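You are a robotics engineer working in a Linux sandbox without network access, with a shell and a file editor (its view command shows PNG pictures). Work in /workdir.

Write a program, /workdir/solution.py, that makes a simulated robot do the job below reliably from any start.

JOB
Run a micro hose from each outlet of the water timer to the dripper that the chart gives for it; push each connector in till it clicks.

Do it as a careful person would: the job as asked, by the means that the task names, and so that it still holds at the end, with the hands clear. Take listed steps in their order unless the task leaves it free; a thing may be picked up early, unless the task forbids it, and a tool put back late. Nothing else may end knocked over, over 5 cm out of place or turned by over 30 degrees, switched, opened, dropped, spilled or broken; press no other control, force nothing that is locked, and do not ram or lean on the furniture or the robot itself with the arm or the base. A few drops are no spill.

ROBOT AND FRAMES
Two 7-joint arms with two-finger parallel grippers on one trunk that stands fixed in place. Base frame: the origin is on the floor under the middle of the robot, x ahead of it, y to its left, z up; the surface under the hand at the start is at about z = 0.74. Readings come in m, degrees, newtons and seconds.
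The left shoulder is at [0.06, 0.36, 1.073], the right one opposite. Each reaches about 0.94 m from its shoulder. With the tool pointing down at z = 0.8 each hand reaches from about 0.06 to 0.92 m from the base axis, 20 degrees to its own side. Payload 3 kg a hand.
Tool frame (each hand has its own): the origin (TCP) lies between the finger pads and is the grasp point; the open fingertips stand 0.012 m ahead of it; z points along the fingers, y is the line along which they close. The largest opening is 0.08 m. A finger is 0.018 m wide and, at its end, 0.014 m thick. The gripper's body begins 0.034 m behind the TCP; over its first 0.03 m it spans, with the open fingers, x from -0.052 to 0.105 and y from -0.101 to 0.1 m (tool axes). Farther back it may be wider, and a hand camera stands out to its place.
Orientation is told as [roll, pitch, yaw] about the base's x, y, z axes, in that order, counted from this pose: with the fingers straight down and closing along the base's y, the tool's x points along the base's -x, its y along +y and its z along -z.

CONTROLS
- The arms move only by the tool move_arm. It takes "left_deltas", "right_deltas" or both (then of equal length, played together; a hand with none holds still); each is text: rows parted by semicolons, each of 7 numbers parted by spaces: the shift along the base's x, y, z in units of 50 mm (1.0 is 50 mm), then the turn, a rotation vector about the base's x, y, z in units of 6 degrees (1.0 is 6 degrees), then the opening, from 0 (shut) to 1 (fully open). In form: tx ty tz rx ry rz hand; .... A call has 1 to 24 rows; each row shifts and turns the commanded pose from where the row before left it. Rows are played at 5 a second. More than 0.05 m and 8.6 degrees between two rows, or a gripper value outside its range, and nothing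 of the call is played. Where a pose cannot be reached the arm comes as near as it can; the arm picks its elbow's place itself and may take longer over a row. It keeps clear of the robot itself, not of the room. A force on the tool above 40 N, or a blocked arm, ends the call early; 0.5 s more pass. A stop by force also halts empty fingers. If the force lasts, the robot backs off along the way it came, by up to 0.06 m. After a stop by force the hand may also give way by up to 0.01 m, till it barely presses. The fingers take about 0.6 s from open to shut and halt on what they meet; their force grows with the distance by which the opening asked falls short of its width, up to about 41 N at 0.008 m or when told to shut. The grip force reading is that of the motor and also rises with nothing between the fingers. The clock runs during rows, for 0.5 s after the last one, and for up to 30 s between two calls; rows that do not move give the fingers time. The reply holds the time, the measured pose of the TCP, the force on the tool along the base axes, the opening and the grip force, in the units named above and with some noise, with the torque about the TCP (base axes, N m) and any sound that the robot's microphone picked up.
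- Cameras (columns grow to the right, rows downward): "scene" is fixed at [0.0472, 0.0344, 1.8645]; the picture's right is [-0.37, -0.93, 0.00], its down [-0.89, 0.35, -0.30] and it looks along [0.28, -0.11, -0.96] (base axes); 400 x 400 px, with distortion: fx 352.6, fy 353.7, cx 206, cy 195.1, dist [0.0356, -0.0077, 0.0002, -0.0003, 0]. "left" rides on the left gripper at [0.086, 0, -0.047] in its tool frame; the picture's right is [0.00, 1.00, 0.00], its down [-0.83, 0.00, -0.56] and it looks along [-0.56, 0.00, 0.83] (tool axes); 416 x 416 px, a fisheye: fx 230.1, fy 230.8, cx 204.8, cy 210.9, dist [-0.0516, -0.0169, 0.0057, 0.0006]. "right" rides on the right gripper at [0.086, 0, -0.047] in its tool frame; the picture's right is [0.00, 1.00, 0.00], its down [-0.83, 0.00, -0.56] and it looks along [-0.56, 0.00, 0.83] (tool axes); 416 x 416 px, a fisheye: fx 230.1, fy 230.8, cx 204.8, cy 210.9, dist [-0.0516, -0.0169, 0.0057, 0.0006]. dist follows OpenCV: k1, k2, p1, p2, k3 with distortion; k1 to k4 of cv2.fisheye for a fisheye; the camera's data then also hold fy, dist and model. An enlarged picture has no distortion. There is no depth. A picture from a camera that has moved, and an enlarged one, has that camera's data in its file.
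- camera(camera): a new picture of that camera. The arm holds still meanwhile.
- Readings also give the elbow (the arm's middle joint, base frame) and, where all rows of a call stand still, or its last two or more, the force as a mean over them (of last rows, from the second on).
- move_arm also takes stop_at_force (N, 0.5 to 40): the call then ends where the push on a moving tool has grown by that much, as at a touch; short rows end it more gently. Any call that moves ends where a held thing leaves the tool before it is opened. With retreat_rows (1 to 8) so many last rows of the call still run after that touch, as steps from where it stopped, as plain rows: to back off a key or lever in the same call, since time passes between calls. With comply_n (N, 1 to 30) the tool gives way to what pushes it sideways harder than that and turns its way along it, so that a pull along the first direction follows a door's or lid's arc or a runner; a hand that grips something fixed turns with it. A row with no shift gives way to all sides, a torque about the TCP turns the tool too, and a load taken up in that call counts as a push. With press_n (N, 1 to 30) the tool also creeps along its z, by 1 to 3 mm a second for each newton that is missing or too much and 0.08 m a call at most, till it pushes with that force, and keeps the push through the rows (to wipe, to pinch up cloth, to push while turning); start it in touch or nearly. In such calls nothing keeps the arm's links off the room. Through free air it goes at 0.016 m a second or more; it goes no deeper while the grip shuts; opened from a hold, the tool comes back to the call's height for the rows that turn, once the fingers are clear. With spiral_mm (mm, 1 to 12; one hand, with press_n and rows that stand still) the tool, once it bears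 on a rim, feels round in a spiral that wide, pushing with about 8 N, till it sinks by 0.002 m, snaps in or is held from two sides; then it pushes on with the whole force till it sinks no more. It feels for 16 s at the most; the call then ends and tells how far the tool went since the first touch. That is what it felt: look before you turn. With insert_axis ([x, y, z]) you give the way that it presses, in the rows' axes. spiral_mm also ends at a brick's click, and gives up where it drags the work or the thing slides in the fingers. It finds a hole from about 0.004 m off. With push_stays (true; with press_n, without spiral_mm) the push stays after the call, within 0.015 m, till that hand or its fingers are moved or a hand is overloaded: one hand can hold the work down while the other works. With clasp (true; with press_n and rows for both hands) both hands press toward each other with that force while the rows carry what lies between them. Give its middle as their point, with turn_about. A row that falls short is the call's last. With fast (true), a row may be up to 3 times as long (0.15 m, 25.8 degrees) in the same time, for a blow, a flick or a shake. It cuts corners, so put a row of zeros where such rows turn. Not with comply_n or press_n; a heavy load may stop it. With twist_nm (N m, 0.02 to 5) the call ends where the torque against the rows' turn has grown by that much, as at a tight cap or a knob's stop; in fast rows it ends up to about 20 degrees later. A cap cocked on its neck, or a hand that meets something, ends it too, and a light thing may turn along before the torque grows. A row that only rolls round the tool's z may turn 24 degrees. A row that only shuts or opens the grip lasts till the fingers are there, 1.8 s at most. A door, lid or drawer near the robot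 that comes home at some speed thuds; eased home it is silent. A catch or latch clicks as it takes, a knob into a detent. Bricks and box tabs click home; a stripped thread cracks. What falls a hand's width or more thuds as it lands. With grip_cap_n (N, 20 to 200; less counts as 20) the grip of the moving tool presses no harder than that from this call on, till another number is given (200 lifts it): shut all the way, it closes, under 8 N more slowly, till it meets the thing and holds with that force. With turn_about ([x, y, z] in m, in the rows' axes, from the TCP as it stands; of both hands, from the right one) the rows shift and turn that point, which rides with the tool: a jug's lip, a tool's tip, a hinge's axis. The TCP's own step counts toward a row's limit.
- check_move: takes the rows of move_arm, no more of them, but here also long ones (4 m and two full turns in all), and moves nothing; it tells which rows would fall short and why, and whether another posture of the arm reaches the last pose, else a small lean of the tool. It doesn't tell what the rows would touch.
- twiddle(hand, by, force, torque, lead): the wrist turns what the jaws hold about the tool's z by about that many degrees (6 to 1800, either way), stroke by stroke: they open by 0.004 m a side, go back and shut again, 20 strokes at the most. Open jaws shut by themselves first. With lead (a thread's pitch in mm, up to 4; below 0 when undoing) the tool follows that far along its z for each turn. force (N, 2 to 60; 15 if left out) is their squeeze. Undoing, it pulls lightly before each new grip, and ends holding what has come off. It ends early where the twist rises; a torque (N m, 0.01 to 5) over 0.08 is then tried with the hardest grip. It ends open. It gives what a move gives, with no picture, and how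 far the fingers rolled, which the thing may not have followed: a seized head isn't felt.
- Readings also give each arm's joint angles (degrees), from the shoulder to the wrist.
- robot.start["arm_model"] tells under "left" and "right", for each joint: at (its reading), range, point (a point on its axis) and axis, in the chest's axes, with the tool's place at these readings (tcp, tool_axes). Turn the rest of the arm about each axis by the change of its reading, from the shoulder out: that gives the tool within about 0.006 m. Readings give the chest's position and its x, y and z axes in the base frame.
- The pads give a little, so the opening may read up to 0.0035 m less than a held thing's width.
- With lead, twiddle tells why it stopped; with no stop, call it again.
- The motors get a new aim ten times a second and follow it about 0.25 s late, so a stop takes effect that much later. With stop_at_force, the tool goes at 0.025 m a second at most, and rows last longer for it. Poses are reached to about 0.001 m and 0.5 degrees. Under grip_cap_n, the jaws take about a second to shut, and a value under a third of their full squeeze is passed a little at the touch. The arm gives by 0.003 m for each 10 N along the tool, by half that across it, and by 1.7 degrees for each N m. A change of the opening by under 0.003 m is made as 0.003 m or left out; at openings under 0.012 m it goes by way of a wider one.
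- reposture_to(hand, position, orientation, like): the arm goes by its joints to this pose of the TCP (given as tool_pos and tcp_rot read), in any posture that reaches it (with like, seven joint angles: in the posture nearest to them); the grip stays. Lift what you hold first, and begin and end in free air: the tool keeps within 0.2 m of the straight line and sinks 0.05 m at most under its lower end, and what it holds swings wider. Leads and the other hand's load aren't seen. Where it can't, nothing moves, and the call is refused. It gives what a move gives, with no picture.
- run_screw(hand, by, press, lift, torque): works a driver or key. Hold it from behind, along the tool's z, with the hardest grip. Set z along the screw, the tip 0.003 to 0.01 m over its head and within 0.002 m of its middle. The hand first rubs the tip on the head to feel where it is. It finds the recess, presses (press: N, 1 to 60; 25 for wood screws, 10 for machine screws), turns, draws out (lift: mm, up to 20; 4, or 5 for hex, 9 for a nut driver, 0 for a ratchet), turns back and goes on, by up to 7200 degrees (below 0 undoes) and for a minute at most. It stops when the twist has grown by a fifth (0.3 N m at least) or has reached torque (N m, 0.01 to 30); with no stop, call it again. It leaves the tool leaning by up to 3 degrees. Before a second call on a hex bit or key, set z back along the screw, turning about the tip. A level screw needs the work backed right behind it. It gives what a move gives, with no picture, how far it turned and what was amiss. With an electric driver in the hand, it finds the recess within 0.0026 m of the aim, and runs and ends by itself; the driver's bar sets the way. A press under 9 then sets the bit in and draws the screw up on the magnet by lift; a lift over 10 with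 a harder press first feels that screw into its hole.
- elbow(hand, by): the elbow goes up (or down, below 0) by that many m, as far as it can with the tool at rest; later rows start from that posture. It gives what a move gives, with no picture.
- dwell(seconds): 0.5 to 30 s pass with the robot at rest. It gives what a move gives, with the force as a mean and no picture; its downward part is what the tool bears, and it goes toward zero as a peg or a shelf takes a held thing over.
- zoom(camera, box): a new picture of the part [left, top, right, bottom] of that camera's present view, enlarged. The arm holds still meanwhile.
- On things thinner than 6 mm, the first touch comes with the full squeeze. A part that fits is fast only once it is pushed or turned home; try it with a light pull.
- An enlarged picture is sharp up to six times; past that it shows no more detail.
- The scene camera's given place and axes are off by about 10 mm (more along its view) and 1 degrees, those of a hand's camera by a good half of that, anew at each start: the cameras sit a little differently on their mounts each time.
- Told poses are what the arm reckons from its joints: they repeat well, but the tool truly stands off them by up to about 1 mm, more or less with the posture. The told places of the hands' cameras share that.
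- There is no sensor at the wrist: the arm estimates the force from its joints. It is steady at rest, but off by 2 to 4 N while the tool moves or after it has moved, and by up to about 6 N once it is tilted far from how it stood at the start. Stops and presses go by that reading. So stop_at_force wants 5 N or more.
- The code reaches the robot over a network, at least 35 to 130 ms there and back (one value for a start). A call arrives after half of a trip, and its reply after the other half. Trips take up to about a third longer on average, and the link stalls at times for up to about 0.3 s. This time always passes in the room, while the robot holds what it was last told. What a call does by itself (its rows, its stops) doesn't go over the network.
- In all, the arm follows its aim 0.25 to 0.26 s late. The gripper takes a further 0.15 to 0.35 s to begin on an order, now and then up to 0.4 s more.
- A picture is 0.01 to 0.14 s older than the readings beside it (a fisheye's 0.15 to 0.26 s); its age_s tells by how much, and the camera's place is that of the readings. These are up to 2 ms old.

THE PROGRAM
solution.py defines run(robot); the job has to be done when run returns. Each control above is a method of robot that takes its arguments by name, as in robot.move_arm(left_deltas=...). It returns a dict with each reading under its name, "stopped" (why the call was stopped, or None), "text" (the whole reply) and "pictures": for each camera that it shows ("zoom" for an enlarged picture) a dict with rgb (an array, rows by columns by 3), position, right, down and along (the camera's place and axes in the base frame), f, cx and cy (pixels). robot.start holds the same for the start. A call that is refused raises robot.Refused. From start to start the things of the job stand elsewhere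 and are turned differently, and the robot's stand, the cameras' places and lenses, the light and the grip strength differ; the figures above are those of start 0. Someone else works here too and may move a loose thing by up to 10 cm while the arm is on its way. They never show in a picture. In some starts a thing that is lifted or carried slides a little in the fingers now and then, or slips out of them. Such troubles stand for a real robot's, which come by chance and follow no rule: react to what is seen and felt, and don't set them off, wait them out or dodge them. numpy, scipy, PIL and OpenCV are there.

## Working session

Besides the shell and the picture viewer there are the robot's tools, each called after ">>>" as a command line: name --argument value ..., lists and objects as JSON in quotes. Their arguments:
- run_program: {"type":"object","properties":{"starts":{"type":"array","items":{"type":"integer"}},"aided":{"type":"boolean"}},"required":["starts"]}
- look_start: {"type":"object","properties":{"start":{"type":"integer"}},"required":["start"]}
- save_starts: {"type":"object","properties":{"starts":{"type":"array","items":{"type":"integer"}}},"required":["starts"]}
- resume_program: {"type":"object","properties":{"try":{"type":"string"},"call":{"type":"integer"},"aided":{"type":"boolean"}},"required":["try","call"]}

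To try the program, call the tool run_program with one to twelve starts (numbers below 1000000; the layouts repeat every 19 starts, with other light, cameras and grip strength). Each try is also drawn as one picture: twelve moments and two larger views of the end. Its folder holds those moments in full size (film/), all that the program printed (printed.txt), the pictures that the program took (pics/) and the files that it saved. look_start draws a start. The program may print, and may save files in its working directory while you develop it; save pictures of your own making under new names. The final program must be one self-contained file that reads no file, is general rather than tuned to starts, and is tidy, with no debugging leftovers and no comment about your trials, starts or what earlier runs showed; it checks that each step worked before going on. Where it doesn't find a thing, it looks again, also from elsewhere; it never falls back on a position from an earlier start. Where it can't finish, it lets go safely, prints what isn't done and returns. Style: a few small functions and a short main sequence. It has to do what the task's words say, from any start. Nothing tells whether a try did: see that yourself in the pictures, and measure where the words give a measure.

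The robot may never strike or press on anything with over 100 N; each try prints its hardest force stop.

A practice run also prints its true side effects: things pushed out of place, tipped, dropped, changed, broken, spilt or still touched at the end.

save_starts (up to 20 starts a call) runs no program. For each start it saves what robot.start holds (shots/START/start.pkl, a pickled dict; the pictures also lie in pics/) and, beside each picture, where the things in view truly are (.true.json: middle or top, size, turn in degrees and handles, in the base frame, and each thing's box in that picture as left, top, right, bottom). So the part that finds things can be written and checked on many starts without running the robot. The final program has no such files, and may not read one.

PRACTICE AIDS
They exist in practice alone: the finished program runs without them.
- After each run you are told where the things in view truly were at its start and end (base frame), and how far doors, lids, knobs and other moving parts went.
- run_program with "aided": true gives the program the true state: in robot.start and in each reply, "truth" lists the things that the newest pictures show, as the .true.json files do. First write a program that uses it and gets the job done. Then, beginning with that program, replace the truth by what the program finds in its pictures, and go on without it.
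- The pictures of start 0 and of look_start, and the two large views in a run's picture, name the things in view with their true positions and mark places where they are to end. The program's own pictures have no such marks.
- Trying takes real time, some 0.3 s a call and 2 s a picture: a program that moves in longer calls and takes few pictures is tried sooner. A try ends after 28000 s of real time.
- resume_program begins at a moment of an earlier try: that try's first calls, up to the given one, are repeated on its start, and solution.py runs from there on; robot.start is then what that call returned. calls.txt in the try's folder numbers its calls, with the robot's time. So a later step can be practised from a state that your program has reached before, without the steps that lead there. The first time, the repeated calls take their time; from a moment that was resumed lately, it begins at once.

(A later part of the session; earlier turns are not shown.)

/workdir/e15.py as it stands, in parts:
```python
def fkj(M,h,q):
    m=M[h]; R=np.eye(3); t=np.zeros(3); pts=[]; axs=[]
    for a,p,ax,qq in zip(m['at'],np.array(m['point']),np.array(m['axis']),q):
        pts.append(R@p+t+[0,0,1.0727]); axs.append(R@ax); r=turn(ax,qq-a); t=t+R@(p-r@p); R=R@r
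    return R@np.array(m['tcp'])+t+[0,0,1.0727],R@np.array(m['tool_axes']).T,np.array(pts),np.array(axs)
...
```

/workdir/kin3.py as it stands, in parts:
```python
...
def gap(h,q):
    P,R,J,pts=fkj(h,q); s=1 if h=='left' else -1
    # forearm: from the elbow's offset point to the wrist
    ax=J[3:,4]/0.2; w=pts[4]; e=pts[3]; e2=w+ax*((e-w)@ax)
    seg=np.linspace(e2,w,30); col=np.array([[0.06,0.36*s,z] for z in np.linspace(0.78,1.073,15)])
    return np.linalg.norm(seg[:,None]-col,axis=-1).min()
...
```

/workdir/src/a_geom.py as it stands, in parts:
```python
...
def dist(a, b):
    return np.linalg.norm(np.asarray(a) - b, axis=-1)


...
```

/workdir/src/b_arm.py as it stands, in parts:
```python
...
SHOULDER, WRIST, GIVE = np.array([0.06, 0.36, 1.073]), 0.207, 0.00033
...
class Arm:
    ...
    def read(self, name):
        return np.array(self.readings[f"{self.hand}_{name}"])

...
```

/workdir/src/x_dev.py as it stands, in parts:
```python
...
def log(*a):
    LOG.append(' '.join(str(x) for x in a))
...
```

```bash
cd /workdir && awk '/^===/{p=($2=="0.418"&&$3=="-0.2"&&$4=="O3"); n+=p} p&&n==1' runs/040_start11/log.txt | sed -E 's/F \[[^]]*\] w [0-9.]+//; s/right hand out of reach, approached as far as the arm can: row . //; s/\(1 is at the shoulder\)//' | cut -c1-170 | sed -n '5,18p'; python - <<'EOF'
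exec(open('kin3.py').read())
def simple(h,q):
    P,R,J,pts=fkj(h,q); s=1 if h=='left' else -1
    w=P+R@[0.088*np.cos(np.radians(q[6])),-0.088*np.sin(np.radians(q[6])),-0.207]; assert dist(w,pts[5])<0.003,(h,q)
    return dist(np.linspace(pts[3],w,20)[:13],SHOULDER*[1,s,1]).min()
def fore(h,q):
    P,R,J,pts=fkj(h,q); s=1 if h=='left' else -1
    ax=J[3:,4]/0.2; w=pts[4]; e=pts[3]; e2=w+ax*((e-w)@ax)
    col=np.array([[0.06,0.36*s,z] for z in np.linspace(0.78,1.073,15)]); d=np.linalg.norm(np.linspace(e2,w,30)[:,None]-col,axis=-1)
    i,j=np.unravel_index(d.argmin(),d.shape); return '%.3f@%d,z%.2f'%(d.min(),i,col[j,2])
out=[]
for r in sorted(sum((glob.glob('runs/'+p) for p in ['026*','028*','029*','034*']),[])):
    L=open(r+'/log.txt').read().split('\n')
    for i,l in enumerate(L):
        if l.startswith('slid') and i+3<len(L) and L[i+3].startswith('pressed'):
            g=[]
            for k in (i-1,i+2):
                m=re.match(r'\s+move (\w) \S+ (\[.*?\]) (\[.*?\]) F .* q (\[.*?\])',L[k]); h='left' if m[1]=='l' else 'right'; q=np.array(eval(m[4]))
                g+=[gap(h,q),fore(h,q),round(simple(h,q),3),round(fkj(h,q)[3][3][2],2)]
            out.append((g[4],*g[1:4],'->',*g[5:],r[5:],q.tolist(),'leant' in L[i+2]))
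for x in sorted(out)[:24]: print(*x[1:])
L=open('runs/026_start21/log.txt').read().split('\n'); i=next(i for i,l in enumerate(L) if 'leant' in l); print(*[l[:250] for l in L[i-3:i+1]],sep='\n')
EOF
```

```text
    move r 542.0 [0.3395, -0.2453, 0.9999] [0.2, 0.2, -0.3]  q [9, -42, 14, 167, 12, 55, 13] 
    move r 544.0 [0.3832, -0.2993, 0.9198] [0.0, -20.3, 0.1]  q [-29, -40, 64, 174, 74, 25, -35] 
    move r 546.4 [0.4114, -0.3, 0.8528] [0.0, -53.9, -35.8]  q [-65, -62, 123, 150, 145, -6, -39] 
    move r 547.4 [0.4108, -0.2999, 0.8444] [-0.1, -47.1, -36.1]  q [-69, -54, 122, 150, 141, -5, -41] 
    move r 549.2 [0.4107, -0.3001, 0.8014] [-0.1, -49.6, -35.8]  q [-70, -65, 129, 147, 147, -1, -36] 
    move r 550.5 [0.4111, -0.2994, 0.8015] [-0.1, -49.6, -35.8]  q [-69, -66, 130, 147, 143, -1, -32] 
    move r 552.1 [0.3802, -0.2778, 0.8345] [-0.2, -49.6, -35.8]  q [-64, -55, 128, 151, 141, -9, -32] 
    move r 553.5 [0.3663, -0.2662, 0.93] [0.2, -49.9, -35.9]  q [-51, -35, 110, 156, 135, -25, -40] 
    move r 555.0 [0.3676, -0.2678, 1.0336] [0.5, -49.7, -36.1]  q [-32, -41, 72, 148, 164, -33, -91] ['(row 4: joint 5, 6 at its end ; short by 0.027 m and 0.0 degrees)']
stuck 0.055 49.60004307196159
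    move r 556.7 [0.3651, -0.2673, 0.9297] [-0.1, -14.9, -35.8]  q [-31, -2, 62, 144, 158, -33, -95] 
    move r 557.5 [0.3659, -0.2675, 0.9367] [-0.1, -15.0, -35.8]  q [-38, -5, 67, 144, 163, -33, -102] ['(row 1: joint 5, 6 at its end ; short by 0.026 m and 0.0 degrees)'
stuck 0.055 15
    move r 559.1 [0.3826, -0.2798, 0.9299] [0.5, -49.6, -36.4]  q [-53, -40, 106, 153, 144, -20, -53] Traceback (most recent call last):
  File "<stdin>", line 19, in <module>
  File "<stdin>", line 4, in simple
AssertionError: ('left', array([ -46,   70,   80,  147, -133,   81,  112]))
```

```bash
cd /workdir && wc -l src/*.py && cat src/a_geom.py src/b_arm.py
```

```text
  135 src/a_geom.py
  175 src/b_arm.py
  146 src/c_sockets.py
   64 src/d_survey.py
   48 src/e_chart.py
  121 src/f_scene.py
   79 src/g_fit.py
  269 src/h_hands.py
  212 src/i_job.py
   42 src/x_dev.py
 1291 total
"""Run a micro hose from each outlet of the water timer to the dripper that the chart gives for it."""
from contextlib import suppress
from dataclasses import dataclass
from itertools import product

import cv2
import numpy as np
from scipy import ndimage
from scipy.optimize import least_squares, linear_sum_assignment
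from scipy.spatial.transform import Rotation

# ---------------------------------------------------------------- measures (m)
TABLE = 0.74
OUTLET_TOP, OUTLET_PITCH = 0.044, 0.042
DRIPPER_TOP, DRIPPER_PITCH = 0.060, 0.090
BARREL_R, BARREL, PIN_R, PIN = 0.0074, 0.026, 0.0034, 0.011
RING_R, HOSE_R, HOSE = 0.00435, 0.003, 0.343
JAW = 0.08
CAMERA_AT = np.array([0.0858, 0.0, -0.0474])
CAMERA_AXES = np.array([[0, -0.8268, -0.5625], [1, 0, 0], [0, -0.5625, 0.8268]])
UP = np.array([0.0, 0.0, 1.0])
DOWNWARD = np.diag([-1.0, 1.0, -1.0])
HANDS = ("left", "right")


class Trouble(Exception):
    """A step did not work."""


class Blocked(Trouble):
    """The hand cannot get to where it should."""


class OutOfReach(Blocked):
    """This arm cannot do it; the other one may."""


# ---------------------------------------------------------------- geometry
def unit(v):
    v = np.asarray(v, float)
    return v / np.maximum(np.linalg.norm(v, axis=-1, keepdims=True), 1e-12)


def dist(a, b):
    return np.linalg.norm(np.asarray(a) - b, axis=-1)


def turn(axis, degrees):
    return Rotation.from_rotvec(unit(axis) * np.radians(degrees)).as_matrix()


def heading(v):
    return np.degrees(np.arctan2(v[1], v[0]))


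def pitch(v):
    return np.degrees(np.arcsin(v[2]))


def towards(degrees):
    return np.array([np.cos(np.radians(degrees)), np.sin(np.radians(degrees)), 0.0])


def wrap(degrees):
    return (degrees + 180) % 360 - 180


def attitude(yaw, lean=0.0):
    """Tool axes; the fingers point down and, by lean degrees, away from the camera's side."""
    return turn(UP, yaw) @ turn([0, 1, 0], -lean) @ DOWNWARD


def at_height(p, z):
    return np.array([p[0], p[1], z])


def raised(pose, by):
    return pose[0] + by * UP, pose[1], pose[2]


def camera_pose(position, yaw, lean):
    """The hand's pose that puts its camera at the position."""
    return position - attitude(yaw, lean) @ CAMERA_AT, yaw, lean


class Picture:
    """A picture with its camera; fix is the camera's true offset (shift, turn) from its told place."""

    def __init__(self, data, fix):
        self.data, self.fix = data, fix
        self.rgb = data.get("rgb")
        self.focal = np.array([data["f"], data.get("fy", data["f"])])
        self.middle = np.array([data["cx"], data["cy"]])
        self.fisheye = data.get("model") == "fisheye"
        self.told_axes = np.stack([data["right"], data["down"], data["along"]], 1)

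    @property
    def position(self):
        return self.data["position"] + self.told_axes @ self.fix[:3]

    @property
    def axes(self):
        return self.told_axes @ Rotation.from_rotvec(self.fix[3:]).as_matrix()

    def _bend(self, angle):
        return 1 + sum(k * angle ** (2 * i + 2) for i, k in enumerate(self.data["dist"]))

    def project(self, points):
        c = (np.asarray(points) - self.position) @ self.axes
        if self.fisheye:
            r = np.maximum(np.linalg.norm(c[..., :2], axis=-1), 1e-9)
            angle = np.minimum(np.arctan2(r, c[..., 2]), 1.5)
            scale = angle * self._bend(angle) / r
        else:
            scale = 1 / np.maximum(c[..., 2], 1e-6)
        return self.middle + self.focal * c[..., :2] * scale[..., None]

    def sample(self, points):
        """Colours (0..1) at a grid of points, and which of them lie in the picture."""
        uv = self.project(points).astype(np.float32)
        rgb = cv2.remap(self.rgb, uv[..., 0], uv[..., 1], cv2.INTER_CUBIC, borderMode=cv2.BORDER_REPLICATE)
        return rgb.astype(np.float32) / 255, (uv.min(-1) >= 0) & (uv.max(-1) <= self.rgb.shape[0] - 1)


class Grid:
    """A level grid of points; rows run along the given heading, columns to its left."""

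    def __init__(self, centre, half, step, yaw=0.0):
        self.centre, self.step = np.asarray(centre, float), step
        self.axes = np.stack([towards(yaw), towards(yaw + 90)])
        self.half = np.round(np.broadcast_to(half, 2) / step).astype(int)
        self.points = self.point(np.moveaxis(np.indices(2 * self.half + 1), 0, -1))

    def point(self, cell):
        return self.centre + (np.asarray(cell) - self.half) * self.step @ self.axes


# ---------------------------------------------------------------- arms
SHOULDER, WRIST, GIVE = np.array([0.06, 0.36, 1.073]), 0.207, 0.00033
ELBOW_UP = [10, -10, 10, 130, 0, 55, 0]
ELBOW_IN = [-80, -65, 118, 135, 100, 40, -80]
ELBOW_OUT = [-35, 50, 65, 135, -100, 45, 40]


class Arm:
    """One arm with its gripper and camera. A pose is (position, yaw, lean); all arms share the latest readings."""

    def __init__(self, robot, hand, readings):
        self.robot, self.hand, self.readings = robot, hand, readings
        self.side = 1 if hand == "left" else -1
        self.shoulder, self.fix, self.other = SHOULDER * [1, self.side, 1], np.zeros(6), None
        self.lens = robot.camera(camera=hand)["pictures"][hand]
        self.opening, self.pose, self.clicks = JAW, (None, 0.0, 0.0), 0
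        self.take_stock()

    def read(self, name):
        return np.array(self.readings[f"{self.hand}_{name}"])

    @property
    def frame(self):
        turned = Rotation.from_euler("xyz", self.read("tcp_rot"), degrees=True).as_matrix()
        return self.read("tool_pos"), turned @ DOWNWARD

    def take_stock(self):
        """Go on from where the tool really is."""
        position, self.axes = self.frame
        yaw = self.pose[1] + wrap(heading(self.axes[:, 1]) - 90 - self.pose[1])
        self.pose = position, yaw, np.degrees(np.arctan2(-self.axes[2, 0], -self.axes[2, 2]))

    def twist(self, position, yaw):
        """About how far the last joint is from the middle of its range."""
        return wrap(yaw - heading(position - self.shoulder) + 45 * self.side)

    def posed(self, position, yaw, lean):
        """That pose, with its heading counted as the wrist can turn there."""
        return position, heading(position - self.shoulder) - 45 * self.side + self.twist(position, yaw), lean

    def span(self, position, yaw, lean):
        """The level way from the shoulder to the wrist in that pose."""
        return at_height(position - WRIST * attitude(yaw, lean)[:, 2] - self.shoulder, 0)

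    def reaches(self, pose):
        """Whether the arm is at ease in that pose, and nearly upright over it, and clear of the other shoulder."""
        position, yaw, lean = pose
        spans = dist([self.span(*pose), self.span(position, yaw, max(lean, -15))], 0)
        clear = lean == 0 or dist(self.other.span(position, 0, 0), 0) > 0.26
        return clear and 0.265 < spans.min() and spans.max() < 0.79 and abs(self.twist(position, yaw)) < 140

    def within_reach(self, pose, least=0.3):
        """That pose, shifted towards or away from the shoulder as far as need be."""
        span = self.span(*pose)
        return pose[0] + unit(span) * np.clip(dist(span, 0), least, 0.74) - span, pose[1], pose[2]

    def call(self, control, **arguments):
        try:
            reply = getattr(self.robot, control)(**arguments)
        except self.robot.Refused as refusal:
            raise Blocked(f"the {self.hand} arm refuses: {refusal}") from None
        self.readings.update(reply)
        self.clicks += "snap" in str(reply.get("heard"))
        return reply

    def rows(self, poses, step, degrees):
        """The rows that lead from the present pose through the poses, undoing any sideways tilt of the hand."""
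        rows, before, axes = [], np.hstack(self.pose), self.axes
        for pose in map(np.hstack, poses):
            tilt = Rotation.from_matrix(axes @ attitude(*before[3:]).T).as_rotvec(degrees=True)
            swing = dist(pose[3:], before[3:]) + dist(tilt, 0)
            n = int(max(1, np.ceil(dist(pose[:3], before[:3]) / step), np.ceil(swing / degrees)))
            for share in np.arange(1, n + 1) / n:
                aim = turn(tilt, (1 - share) * dist(tilt, 0)) @ attitude(*(before + share * (pose - before))[3:])
                spin = Rotation.from_matrix(aim @ axes.T).as_rotvec(degrees=True)
                rows.append([*(pose - before)[:3] / n / 0.05, *spin / 6, self.opening / JAW])
                axes = aim
            before = pose
        return [" ".join(f"{v:.5f}" for v in row) for row in rows]

    def can(self, *poses):
        reply = self.robot.check_move(**{self.hand + "_deltas": ";".join(self.rows(poses, 1.0, 60))})
        if "would fall short" in reply["text"]: log('cannot', self.hand, [np.hstack(p).round(2).tolist() for p in poses], reply["text"][:420].replace('\n', ' '))  # dev
        return "would fall short" not in reply["text"]

    def move(self, *poses, opening=None, step=0.035, rest=1, **options):
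        """Go through the poses; returns whether the last one was reached."""
        self.opening = self.opening if opening is None else opening
        for pose in poses or [self.pose]:
            rows, stopped = self.rows([pose] * (1 + rest), step, 7), None
            while rows and not stopped:
                stopped = self.call("move_arm", **{self.hand + "_deltas": ";".join(rows[:24])}, **options)["stopped"]
                rows = rows[24:]
            self.pose = pose
            self.take_stock()
            if stopped:
                return False
        return dist(self.pose[0], pose[0]) < 0.006 and np.trace(self.axes.T @ attitude(*pose[1:])) > 2.996

    def must(self, *poses, **options):
        if not self.move(*poses, **options):
            raise Blocked(f"the {self.hand} hand did not get where it should")

    def grip(self, opening):
        self.move(opening=opening, rest=0)

    def press(self, force, rows, **options):
        """Push straight down with that force for so many rows, then take the push off again."""
        deltas = {self.hand + "_deltas": ";".join(["0 0 0 0 0 0 0"] * rows)}
        self.call("move_arm", **deltas, press_n=force, insert_axis=[0, 0, -1], **options)
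        self.take_stock()
        log('pressed', force, self.read('force'), self.clicks)  # dev
        self.move(raised(self.pose, GIVE * max(self.read("force")[2], 0)), step=0.005)

    def aim_at(self, point, distance, yaw, lean):
        """Bring the camera to look at the point from that distance."""
        sight_line = attitude(yaw, lean) @ CAMERA_AXES @ unit([0, -0.2, 1])
        self.move(camera_pose(point - distance * sight_line, yaw, lean), rest=2)

    def rise(self, z=1.05):
        position, yaw, lean = self.pose
        if position[2] < z - 0.01:
            self.move((at_height(position, z), yaw, lean), rest=0)

    def reposture(self, pose, like):
        """Go to the pose by the joints, with these as near as may be to the given angles; returns whether it went."""
        angles = Rotation.from_matrix(attitude(*pose[1:]) @ DOWNWARD).as_euler("xyz", degrees=True)
        with suppress(Blocked):
            reply = self.call("reposture_to", hand=self.hand, position=pose[0].tolist(), orientation=angles.tolist(),
                              like=like)
            self.pose = pose
            self.take_stock()
            return not reply["stopped"]
        log('refused')  # dev
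        return False

    def travel(self, pose, *onward, **options):
        """Go to a pose high in the air, in a posture from which the onward poses can be reached."""
        if self.can(pose, *onward) and self.move(pose, **options):
            return
        for like in (ELBOW_UP, ELBOW_IN, ELBOW_OUT):
            log('travel', like)  # dev
            if self.reposture(pose, like) and self.can(pose, *onward) and self.move(pose, **options):
                return
        raise OutOfReach(f"a place is out of the {self.hand} arm's reach")

    def park(self):
        """Get the empty hand out of the way, with the elbow up."""
        home = np.array([0.32, self.side * 0.66, 1.1]), 0, 0
        with suppress(Blocked):
            self.rise()
            self.travel(home, opening=JAW)
            self.reposture(home, ELBOW_UP)

    def look(self, points=None, margin=0.0, in_tool=False):
        """A picture of the whole view, or an enlarged one of the points and a margin round them.

        With in_tool, the points and the picture's camera are in the tool's frame.
        """
        if points is None:
            return Picture(self.robot.camera(camera=self.hand)["pictures"][self.hand], self.fix)
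        position, axes = (np.zeros(3), np.eye(3)) if in_tool else self.frame
        mount = dict(zip(("right", "down", "along"), (axes @ CAMERA_AXES).T), position=position + axes @ CAMERA_AT)
        camera, points = Picture({**self.lens, **mount}, self.fix), np.atleast_2d(points)
        uv = camera.project(points)
        pad = camera.focal[0] * np.arctan(margin / dist(points, camera.position))[:, None]
        low, high = (uv - pad).min(0), (uv + pad).max(0)
        size = len(camera.rgb)
        half = np.clip((high - low).max() / 2, size / 12, size / 3)
        middle = np.clip((low + high) / 2, half, size - half)
        box = [float(v) for v in (*(middle - half), *(middle + half))]
        data = self.robot.zoom(camera=self.hand, box=box)["pictures"]["zoom"]
        return Picture({**data, **mount} if in_tool else data, self.fix)
```

```bash
cd /workdir && cat src/h_hands.py src/i_job.py
```

```text
# ---------------------------------------------------------------- taking and plugging
def box_points(xs, ys, zs):
    return np.array(list(product(*[np.linspace(a, b, int((b - a) / 0.012) + 2) for a, b in (xs, ys, zs)])))


HAND_POINTS = np.vstack([box_points((-0.009, 0.009), (-0.03, 0.03), (-0.034, 0.008)),
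                         box_points((-0.021, 0.021), (-0.103, 0.103), (-0.1, -0.034)),
                         box_points((-0.051, -0.029), (-0.016, 0.016), (-0.08, -0.045)),
                         box_points((0.02, 0.106), (-0.018, 0.018), (-0.083, -0.047)),
                         box_points((-0.055, 0.055), (-0.055, 0.055), (-0.26, -0.1))])
GRIP_OPEN = 0.028
RANDOM = np.random.default_rng(0)
GRIPPED = Connector(np.array([0.0074, 0.0, 0.0194]), unit([1, 0, 1]))


def fits(bench, pose):
    """Whether the hand, in that pose, stays off the fixed things."""
    position, yaw, lean = pose
    return bench.free(position + HAND_POINTS @ attitude(yaw, lean).T).all()


def clutter(scene, pose, radius):
    """How much of the room for the fingertips, beside a thing of that radius, is taken up (0..1)."""
    position, yaw, _ = pose
    aside = radius + np.arange(0.005, 0.022, 0.003)
    spots = np.array(list(product(np.arange(-0.012, 0.0121, 0.003), [*aside, *-aside], [-0.011])))
    return scene.shows(NOT_WOOD, position + spots @ turn(UP, yaw).T).mean()


def grip_pose(arm, bench, connector, lean=None):
    """The pose that takes a connector by the back of its barrel, slanting from its hose's side."""
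    yaw, lean = heading(-connector.way), lean or max(-45.5, -45 - 0.75 * pitch(connector.way))
    position = connector.front - attitude(yaw, lean) @ GRIPPED.front
    return arm.posed(at_height(position, max(position[2], bench.table + 0.016)), yaw, lean)


def sink_to(arm, pose):
    """Come down to the pose, feeling for things under the hand."""
    arm.must(raised(pose, 0.016), step=0.015, rest=0)
    for _ in range(2):
        arm.move(pose, step=0.008, stop_at_force=10)
        if arm.pose[0][2] < pose[0][2] + 0.0035:
            return
        log('sink', (arm.pose[0] - pose[0]) * 1000, arm.read('force'), arm.read('torque'), arm.read('elbow'))  # dev
    raise Blocked("something lies under the hand")


def refit(pictures, guess):
    """A connector that lies about, from close pictures of it."""
    connector, pin, barrel = fit_connector(pictures, guess, 0.009)
    log('refit', pictures[0].index, connector, '%.2f %.2f' % (pin, barrel), 'moved', (connector.front - guess.front) * 1000)  # dev
    if pin + barrel < 0.8:
        raise Trouble("the connector is not as it was seen")
    return connector


def swung(connector, degrees):
    """The connector turned about the upright through its barrel's middle."""
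    way = turn(UP, degrees) @ connector.way
    return Connector(connector.at(-BARREL / 2) + BARREL / 2 * way, way)


def take(arm, bench, connector, skew):
    """Grip a connector, looking at it again on the way down; with skew, the hand comes down beside its hose."""
    position, yaw, lean = pose = grip_pose(arm, bench, swung(connector, skew))
    overhead = position + 0.11 * UP, yaw, -15
    opening = GRIP_OPEN + 0.00025 * abs(skew)
    arm.rise()
    arm.travel((at_height(position, 1.05), yaw, -15), overhead, raised(pose, 0.06), pose, opening=opening)
    arm.must(overhead)
    above = arm.look(connector.at(-0.007), 0.04)
    connector = refit([above], connector)
    arm.must(raised(grip_pose(arm, bench, swung(connector, skew), lean), 0.04), step=0.015)
    connector = refit([arm.look(connector.at(-0.007), 0.032), above], connector)
    _, _, lean = pose = grip_pose(arm, bench, swung(connector, skew))
    if not fits(bench, pose) or pitch(connector.way) > 8:
        raise Blocked("the connector lies badly")
    sink_to(arm, pose)
    connector = refit([arm.look(connector.at(-0.007), 0.028)], connector)
    position = grip_pose(arm, bench, swung(connector, skew), lean)[0]
    if dist(position, arm.pose[0]) > 0.002:
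        arm.move((position, *arm.pose[1:]), step=0.008, stop_at_force=10)
    arm.grip(0)


def slant(held):
    """The lean of the hand that makes the held connector's pin point down."""
    return np.degrees(np.arctan2(held.way[0], held.way[2]))


def holds(arm):
    return 0.0105 < arm.read("grip_width") < 0.0165


def measure_held(arm):
    """Lift the gripped connector a little and see, against the table, where it is in the tool's frame."""
    position, yaw, lean = arm.pose
    arm.move((position + 0.06 * UP, yaw, min(lean, -20)), step=0.015)
    picture = arm.look(GRIPPED.at(0.002), 0.019, in_tool=True)
    held, pin, _ = fit_connector([picture], GRIPPED, 0.006, shown=0.008)
    log('held', picture.index, held.at(PIN) * 1000, '%.1f' % slant(held), '%.2f' % pin, arm.read('grip_width'))  # dev
    if pin < 0.5 or not holds(arm) or not 25 < slant(held) < 55:
        raise Trouble("the connector is not held well")
    return held


def follow_held(arm, held):
    """The held connector again, from its pin alone, in case it has slid in the fingers."""
    picture = arm.look(held.at(0.002), 0.019, in_tool=True)
    now, pin, _ = fit_outline([picture], held, 0.005, 0.001, 0.01)
    sight_line = unit(held.front - picture.position)
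    shift = now.front - held.front
    log('slid', picture.index, shift @ picture.axes * 1000, '%.2f' % pin, arm.read('grip_width'))  # dev
    shift -= np.clip(shift @ sight_line, -0.005, 0.005) * sight_line
    if pin < 0.4 or not holds(arm) or (held.front + shift) @ held.way < 0.0145:
        raise Trouble("the connector has slid in the fingers")
    return Connector(held.front + shift, held.way)


def plug_pose(held, socket, yaw):
    """The pose that sets the held connector's pin upright on the socket."""
    lean = min(slant(held), 47)
    return socket - attitude(yaw, lean) @ (held.at(PIN) * [1, 0, 1]), yaw, lean


def plug_headings(arm, bench, socket):
    """Headings of the hand for plugging: the straightest of those that keep the forearm off the arm's own column."""
    yaws = bench.yaw + arm.side * np.arange(0, 49, 12)
    return sorted(yaws, key=lambda yaw: -min(dist(arm.span(socket, yaw, 47), 0), 0.25))[:3]


def hover(arm, pose, spare):
    """Go to just over the pose, if the arm can push on from there; leaning too far first leaves the wrist room."""
    position, yaw, lean = pose
    way = (position + 0.04 * UP, yaw, lean + spare), raised(pose, 0.03)
    pushed = position - 0.02 * UP, yaw, lean + 2
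    return arm.can(*way, pushed) and arm.move(*way, step=0.02) and arm.can(raised(pose, -PIN))


def regrip(arm, socket, yaw, lean):
    """Let go of a connector that sticks halfway in, so that it stands straight in the hole, and grip it anew."""
    arm.grip(0.021)
    arm.move((socket + 0.023 * UP - 0.007 * towards(yaw), yaw, lean), step=0.005, rest=3)
    arm.grip(0)
    log('regrip', arm.read('grip_width'), arm.read('force'))  # dev
    if not holds(arm):
        raise Trouble("the connector has left the socket")


def push_in(arm, held, socket, yaw):
    """Feel for the hole under the pin and press the connector home; returns False if the hole was missed."""
    pose, clicks = plug_pose(held, socket, yaw), arm.clicks
    if arm.move(raised(pose, 0.003), step=0.01):
        arm.press(20, rows=3, spiral_mm=4)
    tip, side = arm.pose[0] + arm.axes @ (held.at(PIN) * [1, 0, 1]), towards(yaw + 90)
    entered = socket[2] - tip[2] > 0.0035
    log('sunk', (socket - tip) * 1000, '%.1f' % (arm.pose[2] - pose[2]), '%.1f' % slant(held), arm.clicks > clicks)  # dev
    for lean in (43, 40, 45):
        if entered and arm.clicks == clicks:
            regrip(arm, socket + (tip - socket) @ side * side, yaw, lean)
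            arm.press(30, rows=6)
            log('pushed', (arm.pose[0] - socket) * 1000, arm.clicks > clicks)  # dev
    if arm.clicks == clicks:
        arm.look(socket, 0.02)  # dev
        arm.move(raised(arm.pose, 0.03), step=0.005)
        if entered:
            raise Trouble("the connector did not click")
    return arm.clicks > clicks


def let_go(arm):
    """Open the fingers a little, draw them back along themselves and lift the hand well over the hoses.

    With the elbow out, the hand must come upright on the way; with the elbow in, its wrist may not allow that.
    """
    arm.grip(0.024)
    position, yaw, lean = arm.pose
    arm.move((position - 0.05 * attitude(yaw, lean)[:, 2], yaw, lean), step=0.012, rest=0)
    leans = (15, lean) if arm.side * (arm.read("elbow") - arm.shoulder)[1] > 0.1 else (lean, 15)
    for back, lean in product((0.055, 0.035), leans):
        if arm.move(*[(at_height(position - back * towards(yaw), z), yaw, lean) for z in (0.93, 1.06)], rest=0):
            return
        log('stuck', back, lean)  # dev


def fly_over(arm, bench, lefts):
    """Hold the camera over the timer and over the table's front in turn, at each distance to the arm's side."""
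    arm.rise()
    for left, (back, z, lean) in product(lefts, [(-0.01, 1.12, -20), (-0.2, 1.1, -10)]):
        place = bench.point(back, arm.side * left, z) + RANDOM.uniform(-0.015, 0.015, 3)
        with suppress(Blocked):
            arm.travel(arm.within_reach(camera_pose(place, bench.yaw, lean)), opening=JAW, rest=2)
        yield


def look_over(arm, bench):
    """The scene on the whole table; the other arm helps and then gets out of the way."""
    pictures = [arm.other.look() for _ in fly_over(arm.other, bench, [0.32])]
    arm.other.park()
    pictures += [arm.look() for _ in fly_over(arm, bench, [0.32, 0.0])]
    log('scene', [p.index for p in pictures])  # dev
    return Scene(pictures, bench)


def open_holes(arm, bench):
    """For the outlets and for the drippers, whether each one's hole is seen to be empty."""
    sockets, empty = np.vstack([bench.outlets, bench.drippers]), np.zeros(12, bool)
    for _ in fly_over(arm, bench, [0.0]):
        for pair in np.arange(12).reshape(6, 2):
            picture = arm.look(sockets[pair], 0.02)
            for k in pair:
                empty[k] |= find_hole(picture, sockets[k], 0.003, k < 6, least=0.1 if k < 6 else 0.15) is not None
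    arm.park()
    return empty[:6], empty[6:]


# ---------------------------------------------------------------- laying a hose out
def clear_place(arm, scene, anchor, radii, wish):
    """A connector as it could lie on bare table, pointing away from the anchor, as near to the wish as may be."""
    bench, options = scene.bench, []
    for radius, angle in product(radii, range(0, 360, 2)):
        place = Connector(at_height(anchor, bench.table + BARREL_R) + radius * towards(angle), towards(angle))
        back, left, _ = bench.local(place.front)
        position, yaw, lean = pose = grip_pose(arm, bench, place)
        if -0.2 < back < 0.1 and -0.15 < arm.side * left < 0.6 and arm.reaches(pose):
            if fits(bench, pose) and fits(bench, (position + 0.012 * towards(bench.yaw), yaw, lean)):
                patch = Grid(at_height(place.at(-0.025), bench.table + 0.004), (0.05, 0.035), 0.004, angle).points
                risk = 2 * scene.shows(NOT_WOOD, patch).mean() + 3 * max(-0.16 - back, 0) + RANDOM.uniform(0, 0.05)
                options.append((dist(place.front, wish) + risk, place))
    if not options:
        raise OutOfReach("no clear place on the table")
    return min(options, key=lambda option: option[0])[1]


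def pinch_poses(arm, scene, connector, line, place):
    """Where to pinch a hose from above, as near to its connector as there is room, and where to set it down."""
    bench, options = scene.bench, []
    line = np.vstack([connector.at([0, -0.01, -0.02]), line[1:]])
    for i, flip, skew in product(range(1, 36), (0, 180), (0, -30, 30)):
        way, behind = unit(line[i - 1] - line[i + 1]), dist(line[1:i + 1], line[:i]).sum()
        radius, lowest = (BARREL_R, 0.016) if i < 4 else (HOSE_R, 0.0135)
        up = arm.posed(at_height(line[i], max(line[i][2], bench.table + lowest)), heading(way) + flip + skew, 0)
        down = arm.posed(place.at(-behind) + (0.008 + 0.3 * behind) * UP, heading(place.way) + flip, 0)
        if abs(way[2]) < 0.7 and all(fits(bench, pose) and arm.reaches(pose) for pose in (up, down)):
            awkward = abs(up[1] - down[1]) + abs(arm.twist(*up[:2])) + 6 * abs(skew) + RANDOM.uniform(0, 120)
            options.append((10 * clutter(scene, up, radius) + 4 * behind + awkward / 900, up, down))
    if not options:
        raise OutOfReach("a hose lies out of reach")
    return min(options, key=lambda option: option[0])[1:]


def lay_out(arm, scene, connector, line, place):
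    """Pinch a hose and lay its end at the place."""
    up, down = pinch_poses(arm, scene, connector, line, place)
    log('lay_out', scene.bench.local(connector.front), scene.bench.local(up[0]), up[1], '->', scene.bench.local(down[0]), down[1])  # dev
    among_sockets = scene.bench.ground(up[0]) > scene.bench.table + 0.02
    height = max(up[0][2] + 0.06, down[0][2] + 0.06, 0.93 * among_sockets)
    way = [(at_height(position, height), yaw, 0) for position, yaw, _ in (up, down)]
    arm.rise()
    arm.travel((at_height(up[0], 1.05), *up[1:]), up, *way, down, opening=GRIP_OPEN)
    arm.must(way[0])
    sink_to(arm, up)
    arm.grip(0)
    arm.must(*way, step=0.02, stop_at_force=18)
    sink_to(arm, down)
    arm.grip(GRIP_OPEN)
    arm.rise()


# ---------------------------------------------------------------- the job
def seat(socket):
    """A connector as it sits in the socket."""
    return Connector(socket, -UP)


def tie(scene, connector, socket):
    """The line of a hose from the connector to the socket, and how well the pictures bear it out."""
    return scene.trace(connector, seat(socket)) if dist(connector.front, socket) < HOSE + 0.03 else (None, -1)


def bother(arm, scene, connector):
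    """How hard it is to take a connector where it lies; from 1 on it cannot be done."""
    pose = grip_pose(arm, scene.bench, connector)
    return 8 * clutter(scene, pose, BARREL_R) + (not fits(scene.bench, pose)) + 4 * (not arm.reaches(pose))


def share_out(scene, ends):
    """For each dripper with an unfinished hose, which of the ends is that hose's free one.

    They are shared out all at once, by the hoses that lead to them and by where they were left.
    """
    bench, weights = scene.bench, np.zeros((6, len(ends)))
    for (k, place), (i, end) in product(bench.tails.items(), enumerate(ends)):
        if dist(end.front, bench.drippers[k]) < HOSE + 0.03:
            nearness = max(1 - dist(end.front, place) / 0.15, 0)
            weights[k, i] = 0.01 + max(tie(scene, end, bench.drippers[k])[1], 0) + 0.4 * nearness
    log('ties', *['\n   %s %s' % (bench.local(c.front), weights[:, j].round(2)) for j, c in enumerate(ends)])  # dev
    return {k: ends[i] for k, i in zip(*linear_sum_assignment(-weights)) if weights[k, i] > 0}


def loose_end(arm, scene):
    """The handiest end of a hose that is not plugged in anywhere, and that hose's line.

    Hoses that lie close before the other arm's shoulder come first, since that arm cannot take them.
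    """
    bench = scene.bench

    def cost(c):
        crosswise = (arm.side * bench.local(c.front)[1] < 0.15) * np.sign(c.front[0] - 0.335)
        backward = arm.side * c.way[1] < -0.5
        log('end', scene.bench.local(c.front), c.way, '%.2f' % bother(arm, scene, c))  # dev
        return max(bother(arm, scene, c), 0.3) + 0.6 * crosswise + 3 * backward + 1.5 * bench.tries(c) + c.front[0]

    ends = sorted(scene.loose_connectors(), key=cost)
    for end in ends:
        line, score = scene.trace(end)
        log('traced', scene.bench.local(end.front), scene.bench.local(line[-1]), '%.2f' % score)  # dev
        if score > 0.45 and all(tie(scene, end, bench.drippers[k])[1] < score - 0.1 for k in bench.tails):
            return end, line
    tails = share_out(scene, ends).values()
    for end in ends:
        if all(end is not tail for tail in tails):
            return end, scene.trace(end)[0]
    raise Trouble("no loose hose is in view")


def tail_end(scene, dripper):
    """The free end of the hose that is plugged into the dripper, and that hose's line."""
    end = share_out(scene, scene.loose_connectors()).get(dripper)
    if end is None:
        raise Trouble("the free end of a hose is not in view")
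    line, score = tie(scene, end, scene.bench.drippers[dripper])
    return end, line if score > 0.5 else scene.trace(end)[0]


def fetch(arm, scene, connector, line, anchor, radii):
    """Grip the connector, with the hand turned another way each time that it is tried at the same place.

    One that lies badly is laid out at a distance from the anchor instead; returns that place then.
    """
    bench = scene.bench
    skews = [(0,), (25, -25, 15, 0), (-25, 25, -15, 0), ()][bench.tries(connector) % 4]
    skews = [skew for skew in skews if bother(arm, scene, swung(connector, skew)) < 1]
    log('fetch', bench.tries(connector), skews, '%.2f' % bother(arm, scene, connector))  # dev
    bench.tried.append(connector.front)
    if skews:
        with suppress(Blocked):
            return take(arm, bench, connector, skews[0])
    place = clear_place(arm, scene, anchor, radii, connector.front)
    lay_out(arm, scene, connector, line, place)
    return place


def plug(arm, bench, held, socket):
    """Plug the held connector into the socket, trying other headings of the hand and postures of the arm."""
    before = arm.pose
    for like in (ELBOW_IN, ELBOW_OUT, None):
        for spare, yaw in product((7, 2), plug_headings(arm, bench, socket)):
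            if hover(arm, plug_pose(held, socket, yaw), spare):
                held = follow_held(arm, held)
                if push_in(arm, held, socket, yaw):
                    return let_go(arm)
        arm.must(before, step=0.02)
        if like:
            arm.reposture(before, like)
    raise Trouble("the connector did not go in")


def deliver(arm, bench, way, socket):
    """Carry the gripped connector along the way and plug it into the socket; if that fails, put it back."""
    home = arm.pose
    try:
        held = measure_held(arm)
        arm.must(*way, step=0.025)
        plug(arm, bench, held, socket)
    except Trouble:
        if holds(arm):
            arm.rise(0.95)
            arm.move((at_height(home[0], 0.95), *home[1:]), raised(home, 0.025), step=0.025)
            arm.move(raised(home, 0.003), step=0.008, stop_at_force=10)
        raise
    bench.tried.pop()
    peek('plugged')  # dev


def plug_first_end(arm, bench, dripper):
    """Plug a loose hose into the dripper, with its far end trailing on the table; returns whether that is done."""
    scene, socket = look_over(arm, bench), bench.drippers[dripper]
    connector, line = loose_end(arm, scene)
    if fetch(arm, scene, connector, line, line[-1], [0.37, 0.41, 0.45, 0.5]):
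        return False
    position, yaw, _ = arm.pose
    back, left, _ = bench.local(position)
    aside = bench.local(socket)[1]
    trail, out = towards(bench.yaw + np.sign(aside) * 155 - 270 * aside), bench.yaw + 30 * arm.side
    over = socket + 0.27 * trail - 0.05 * towards(out)
    deliver(arm, bench, [(at_height(position, 0.95), yaw, -30), (bench.point(max(back, -0.14), left, 1.15), yaw, 0),
                         (at_height(over, 1.15), out, 0), (at_height(over, 1.06), out, 0),
                         (at_height(socket + 0.06 * trail, 0.93), bench.yaw, 20)], socket)
    bench.tails[dripper] = at_height(socket + 0.27 * trail + 0.04 * towards(bench.yaw), bench.table)
    return True


def plug_second_end(arm, bench, dripper, outlet):
    """Plug the free end of the hose that comes from the dripper into the outlet; returns whether that is done."""
    scene, source, socket = look_over(arm, bench), bench.drippers[dripper], bench.outlets[outlet]
    connector, line = tail_end(scene, dripper)
    place = fetch(arm, scene, connector, line, source, [0.26])
    bench.tails[dripper] = (place or connector).front
    if place:
        return False
    position, yaw, _ = arm.pose
    inward = at_height(source + 0.18 * unit(at_height(position - source, 0)), 0.99)
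    before = at_height(source - 0.15 * towards(bench.yaw), 1.0)
    near = arm.within_reach((at_height(socket - 0.06 * towards(bench.yaw), 0.92), bench.yaw, 20), 0.26)
    deliver(arm, bench, [(inward, yaw, -10), (before, bench.yaw, 0), near], socket)
    del bench.tails[dripper]
    bench.done.append(outlet)
    return True


def insist(step, arms, bench, dripper, *arguments):
    """Repeat a step till it is done, with the arm on the dripper's side; the other helps where that cannot reach."""
    own = helper = arms[dripper > 2]
    for _ in range(14):
        arm, helper = helper, own
        try:
            if step(arm, bench, dripper, *arguments):
                return
            log('LAID'); peek('laid')  # dev
        except Trouble as trouble:
            print(SECTION[0], end=' ')  # dev
            print(f"{arm.hand} hand: {trouble}")
            log('TROUBLE', trouble); peek('trouble')  # dev
            arm.grip(GRIP_OPEN)
            helper = arm.other if isinstance(trouble, OutOfReach) else own
        finally:
            arm.park()


def connect(arms, bench, chart):
    """Plug a hose into each dripper, then its other end into its outlet; returns the outlets left without one.

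    A last look at all sockets shows whether a connector has come out again; an outlet then gets it back.
    """
    for dripper in (0, 5, 1, 4, 2, 3):
        section('D%d' % dripper)  # dev
        insist(plug_first_end, arms, bench, dripper)
    for _ in range(2):
        for dripper in (2, 3, 1, 4, 0, 5):
            section('O%d' % dripper)  # dev
            if dripper in bench.tails:
                insist(plug_second_end, arms, bench, dripper, chart.index(dripper))
        section('end')  # dev
        empty_outlets, empty_drippers = open_holes(arms[1], bench)
        bench.tails.update({chart[k]: bench.outlets[k] for k in bench.done if empty_outlets[k]})
        bench.done = [k for k in bench.done if not empty_outlets[k] and not empty_drippers[chart[k]]]
        if not bench.tails:
            break
    return [outlet + 1 for outlet in range(6) if outlet not in bench.done]


def run(robot):
    readings = dict(robot.start)
    left, right = arms = [Arm(robot, hand, readings) for hand in HANDS]
    left.other, right.other = right, left
    try:
        bench, colours = survey(arms)
        X.update(S=np.vstack([bench.outlets, bench.drippers]), fix={'left': left.fix, 'right': right.fix})  # dev
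        chart = read_chart(left, bench, colours)
        log('chart', chart)  # dev
        left.park()
        open_outlets = connect(arms, bench, chart)
        peek('end')  # dev
        print(f"Not done: outlets {open_outlets} have no hose." if open_outlets else "All six hoses are plugged in.")
    except Trouble as trouble:
        print(f"Not done, no hose is plugged in: {trouble}.")
        for arm in arms:
            arm.park()
```

```bash
cd /workdir && cat kin3.py && cat c1.py e15.py && cat ed.py mk.sh fin.sh && ls runs | tail -8
```

```text
exec(open('kin2.py').read().split('def ends')[0])
import re
def gap(h,q):
    P,R,J,pts=fkj(h,q); s=1 if h=='left' else -1
    # forearm: from the elbow's offset point to the wrist
    ax=J[3:,4]/0.2; w=pts[4]; e=pts[3]; e2=w+ax*((e-w)@ax)
    seg=np.linspace(e2,w,30); col=np.array([[0.06,0.36*s,z] for z in np.linspace(0.78,1.073,15)])
    return np.linalg.norm(seg[:,None]-col,axis=-1).min()
def plugs(pats):
    rows=[]
    for r in sorted(sum((glob.glob('runs/'+p) for p in pats),[])):
        try: L=open(r+'/log.txt').read().split('\n')
        except Exception: continue
        sec=''
        for i,l in enumerate(L):
            if l.startswith('==='): sec=l[4:]
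            if l.startswith('pressed 20'):
                m=re.match(r'\s+move (\w) \S+ (\[.*?\]) (\[.*?\]) F .* q (\[.*?\])',L[i-1])
                h='left' if m[1]=='l' else 'right'; p,a,q=map(lambda s:np.array(eval(s)),m.groups()[1:])
                j=next((k for k in range(i,len(L)) if L[k].startswith(('scene','==='))),len(L))
                after=' '.join(L[i-1:j]); b=next(k for k in range(i,0,-1) if L[k].startswith('held')); before=' '.join(L[b:i])
                rows.append(dict(gap=gap(h,q),run=r[5:],sec=sec,h=h,p=p,yaw=a[2],q=q,leant='leant' in after,oor='out of reach' in after,trav='travel' in after,repo=before.count('repo '),cannot=before.count('cannot')))
    return rows
CASES=[(0.418,-0.05,'O5 D0 D0'),(0.418,-0.1,'O3 O3 O3 O5'),(0.418,-0.15,'O3 O3 O3 O3 O4 O5 O5'),(0.418,-0.2,'D3 D3 O3 O3 O3 O3 O5 O5 O5'),(0.468,-0.2,'O3 O3 O5'),(0.668,-0.05,'')]
def fkj(M,h,q):
    m=M[h]; R=np.eye(3); t=np.zeros(3); pts=[]; axs=[]
    for a,p,ax,qq in zip(m['at'],np.array(m['point']),np.array(m['axis']),q):
        pts.append(R@p+t+[0,0,1.0727]); axs.append(R@ax); r=turn(ax,qq-a); t=t+R@(p-r@p); R=R@r
    return R@np.array(m['tcp'])+t+[0,0,1.0727],R@np.array(m['tool_axes']).T,np.array(pts),np.array(axs)
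def gap(M,h,q):
    P,R,pts,axs=fkj(M,h,q); w=pts[4]; e2=w+axs[4]*((pts[3]-w)@axs[4])
    col=np.array([[0.06,0.36*(1 if h=='left' else -1),z] for z in np.linspace(0.78,1.073,15)])
    return dist(np.linspace(e2,w,30)[:,None],col).min()
def say(*a): open('res.txt','a').write(' '.join(map(str,a))+'\n')
CH=[2,0,4,1,5,3]
def run(robot):
    ROBOT.append(robot); PEEK[0]=False; M=robot.start['arm_model']
    readings=dict(robot.start); l,r=[Arm(robot,h,readings) for h in HANDS]; l.other,r.other=r,l; l.park(); r.park()
    _rep=Arm.reposture; low=[]
    def rep(self,pose,like):
        q0=self.read('joint angles'); ok=_rep(self,pose,like); q1=self.read('joint angles')
        pts=np.vstack([(lambda P,R,*_:P+HAND_POINTS[::7]@R.T)(*fkj(M,self.hand,q)) for q in np.linspace(q0,q1,15)])
        if abs(q1-q0).max()>60: low.append('R(z%.2f x%.2f)'%(pts[:,2].min(),pts[:,0].max()))
        if not ok: low.append('refused')
        return ok
    Arm.reposture=rep
    try:
        for x,c,steps in CASES:
            b=Bench(row_places(np.array([x,c,0.784,0,0.042])),row_places(np.array([x+0.072,c,0.8,0,0.09])))
            for s in steps.split():
                k=int(s[1]); arm=(l,r)[k>2]; section('%s %s %s'%(x,c,s)); n=len(LOG); out=[]
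                held=Connector(GRIPPED.front,unit([np.tan(np.radians(RANDOM.uniform(43,49))),0,1]))
                try:
                    if s[0]=='O':
                        source,socket=b.drippers[k],b.outlets[CH.index(k)]
                        a=next(a for a in RANDOM.permutation(np.arange(95,150,5)) if arm.reaches(grip_pose(arm,b,Connector(at_height(source,.78)+0.26*towards(a*arm.side),towards(a*arm.side)))))*arm.side
                        con=Connector(at_height(source,.78)+0.26*towards(a),towards(a))
                    else:
                        socket=b.drippers[k]; con=Connector(np.array([0.33,arm.side*0.05-0.08*(arm.side<0),0.78]),towards(-90*arm.side))
                    position,yaw,lean=pose=grip_pose(arm,b,con)
                    arm.travel((at_height(position,1.05),yaw,-15),(position+0.11*UP,yaw,-15),raised(pose,0.06),pose,opening=0.0135); arm.move(raised(pose,0.04)); position=arm.pose[0]
                    if s[0]=='O':
                        way=[(at_height(source+0.18*unit(at_height(position-source,0)),0.99),yaw,-10),(at_height(source-0.15*towards(0),1.0),0,0),arm.within_reach((at_height(socket-0.06*towards(0),0.92),0,20),0.26)]
                    else:
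                        back,left,_=b.local(position); aside=b.local(socket)[1]; trail,o=towards(np.sign(aside)*155-270*aside),30*arm.side; over=socket+0.27*trail-0.05*towards(o)
                        way=[(at_height(position,0.95),yaw,-30),(b.point(max(back,-0.14),left,1.15),yaw,0),(at_height(over,1.15),o,0),(at_height(over,1.06),o,0),(at_height(socket+0.06*trail,0.93),0,20)]
                    arm.must(*way,step=0.025)
                    def fake(arm,held,socket,yaw):
                        p,y,le=plug_pose(held,socket,yaw); ok=arm.move((p-0.011*UP,y,le+3),step=0.01); q=arm.read('joint angles')
                        lo,hi=np.array(M[arm.hand]['range']).T
                        out.append('y%.0f %s g%.3f m%.0f %s'%(y,'' if ok else 'SHORT',gap(M,arm.hand,q),np.minimum(q-lo,hi-q).min(),' '.join('%d'%v for v in q))); return True
                    globals().update(push_in=fake,follow_held=lambda arm,held:held)
                    plug(arm,b,held,socket); out.append('top %.2f'%arm.pose[0][2])
                except Trouble as t: out.append('TROUBLE %s'%t)
                arm.park(); T=' '.join(LOG[n:])
                say(x,c,s,*out,'c%d'%T.count('cannot'),'s%d'%T.count('stuck'),*low,'LEANT'*('leant' in T),'UNPARKED'*bool(arm.pose[0][2]<1.09)); low.clear()
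    finally: dump()
def sub(f,a,b,n=1):
    s=open(f).read(); assert s.count(a)>=1,(f,a); open(f,'w').write(s.replace(a,b) if n==0 else s.replace(a,b,n))
def between(f,a,b,new):
    s=open(f).read(); i=s.index(a); j=s.index(b,i) if b else len(s); open(f,'w').write(s[:i]+new+s[j:])
A,B,C,D,E,F,G,H,J=['src/'+n+'.py' for n in 'a_geom b_arm c_sockets d_survey e_chart f_scene g_fit h_hands i_job'.split()]
cat src/[a-w]_*.py src/x_dev.py "$@" > solution.py
cat src/[a-w]_*.py | grep -v '# dev$' > ${1:-final.py}
034_start79
034_start80
035_start70
036_start11
037_start70
038_start11
039_start73
040_start11
```

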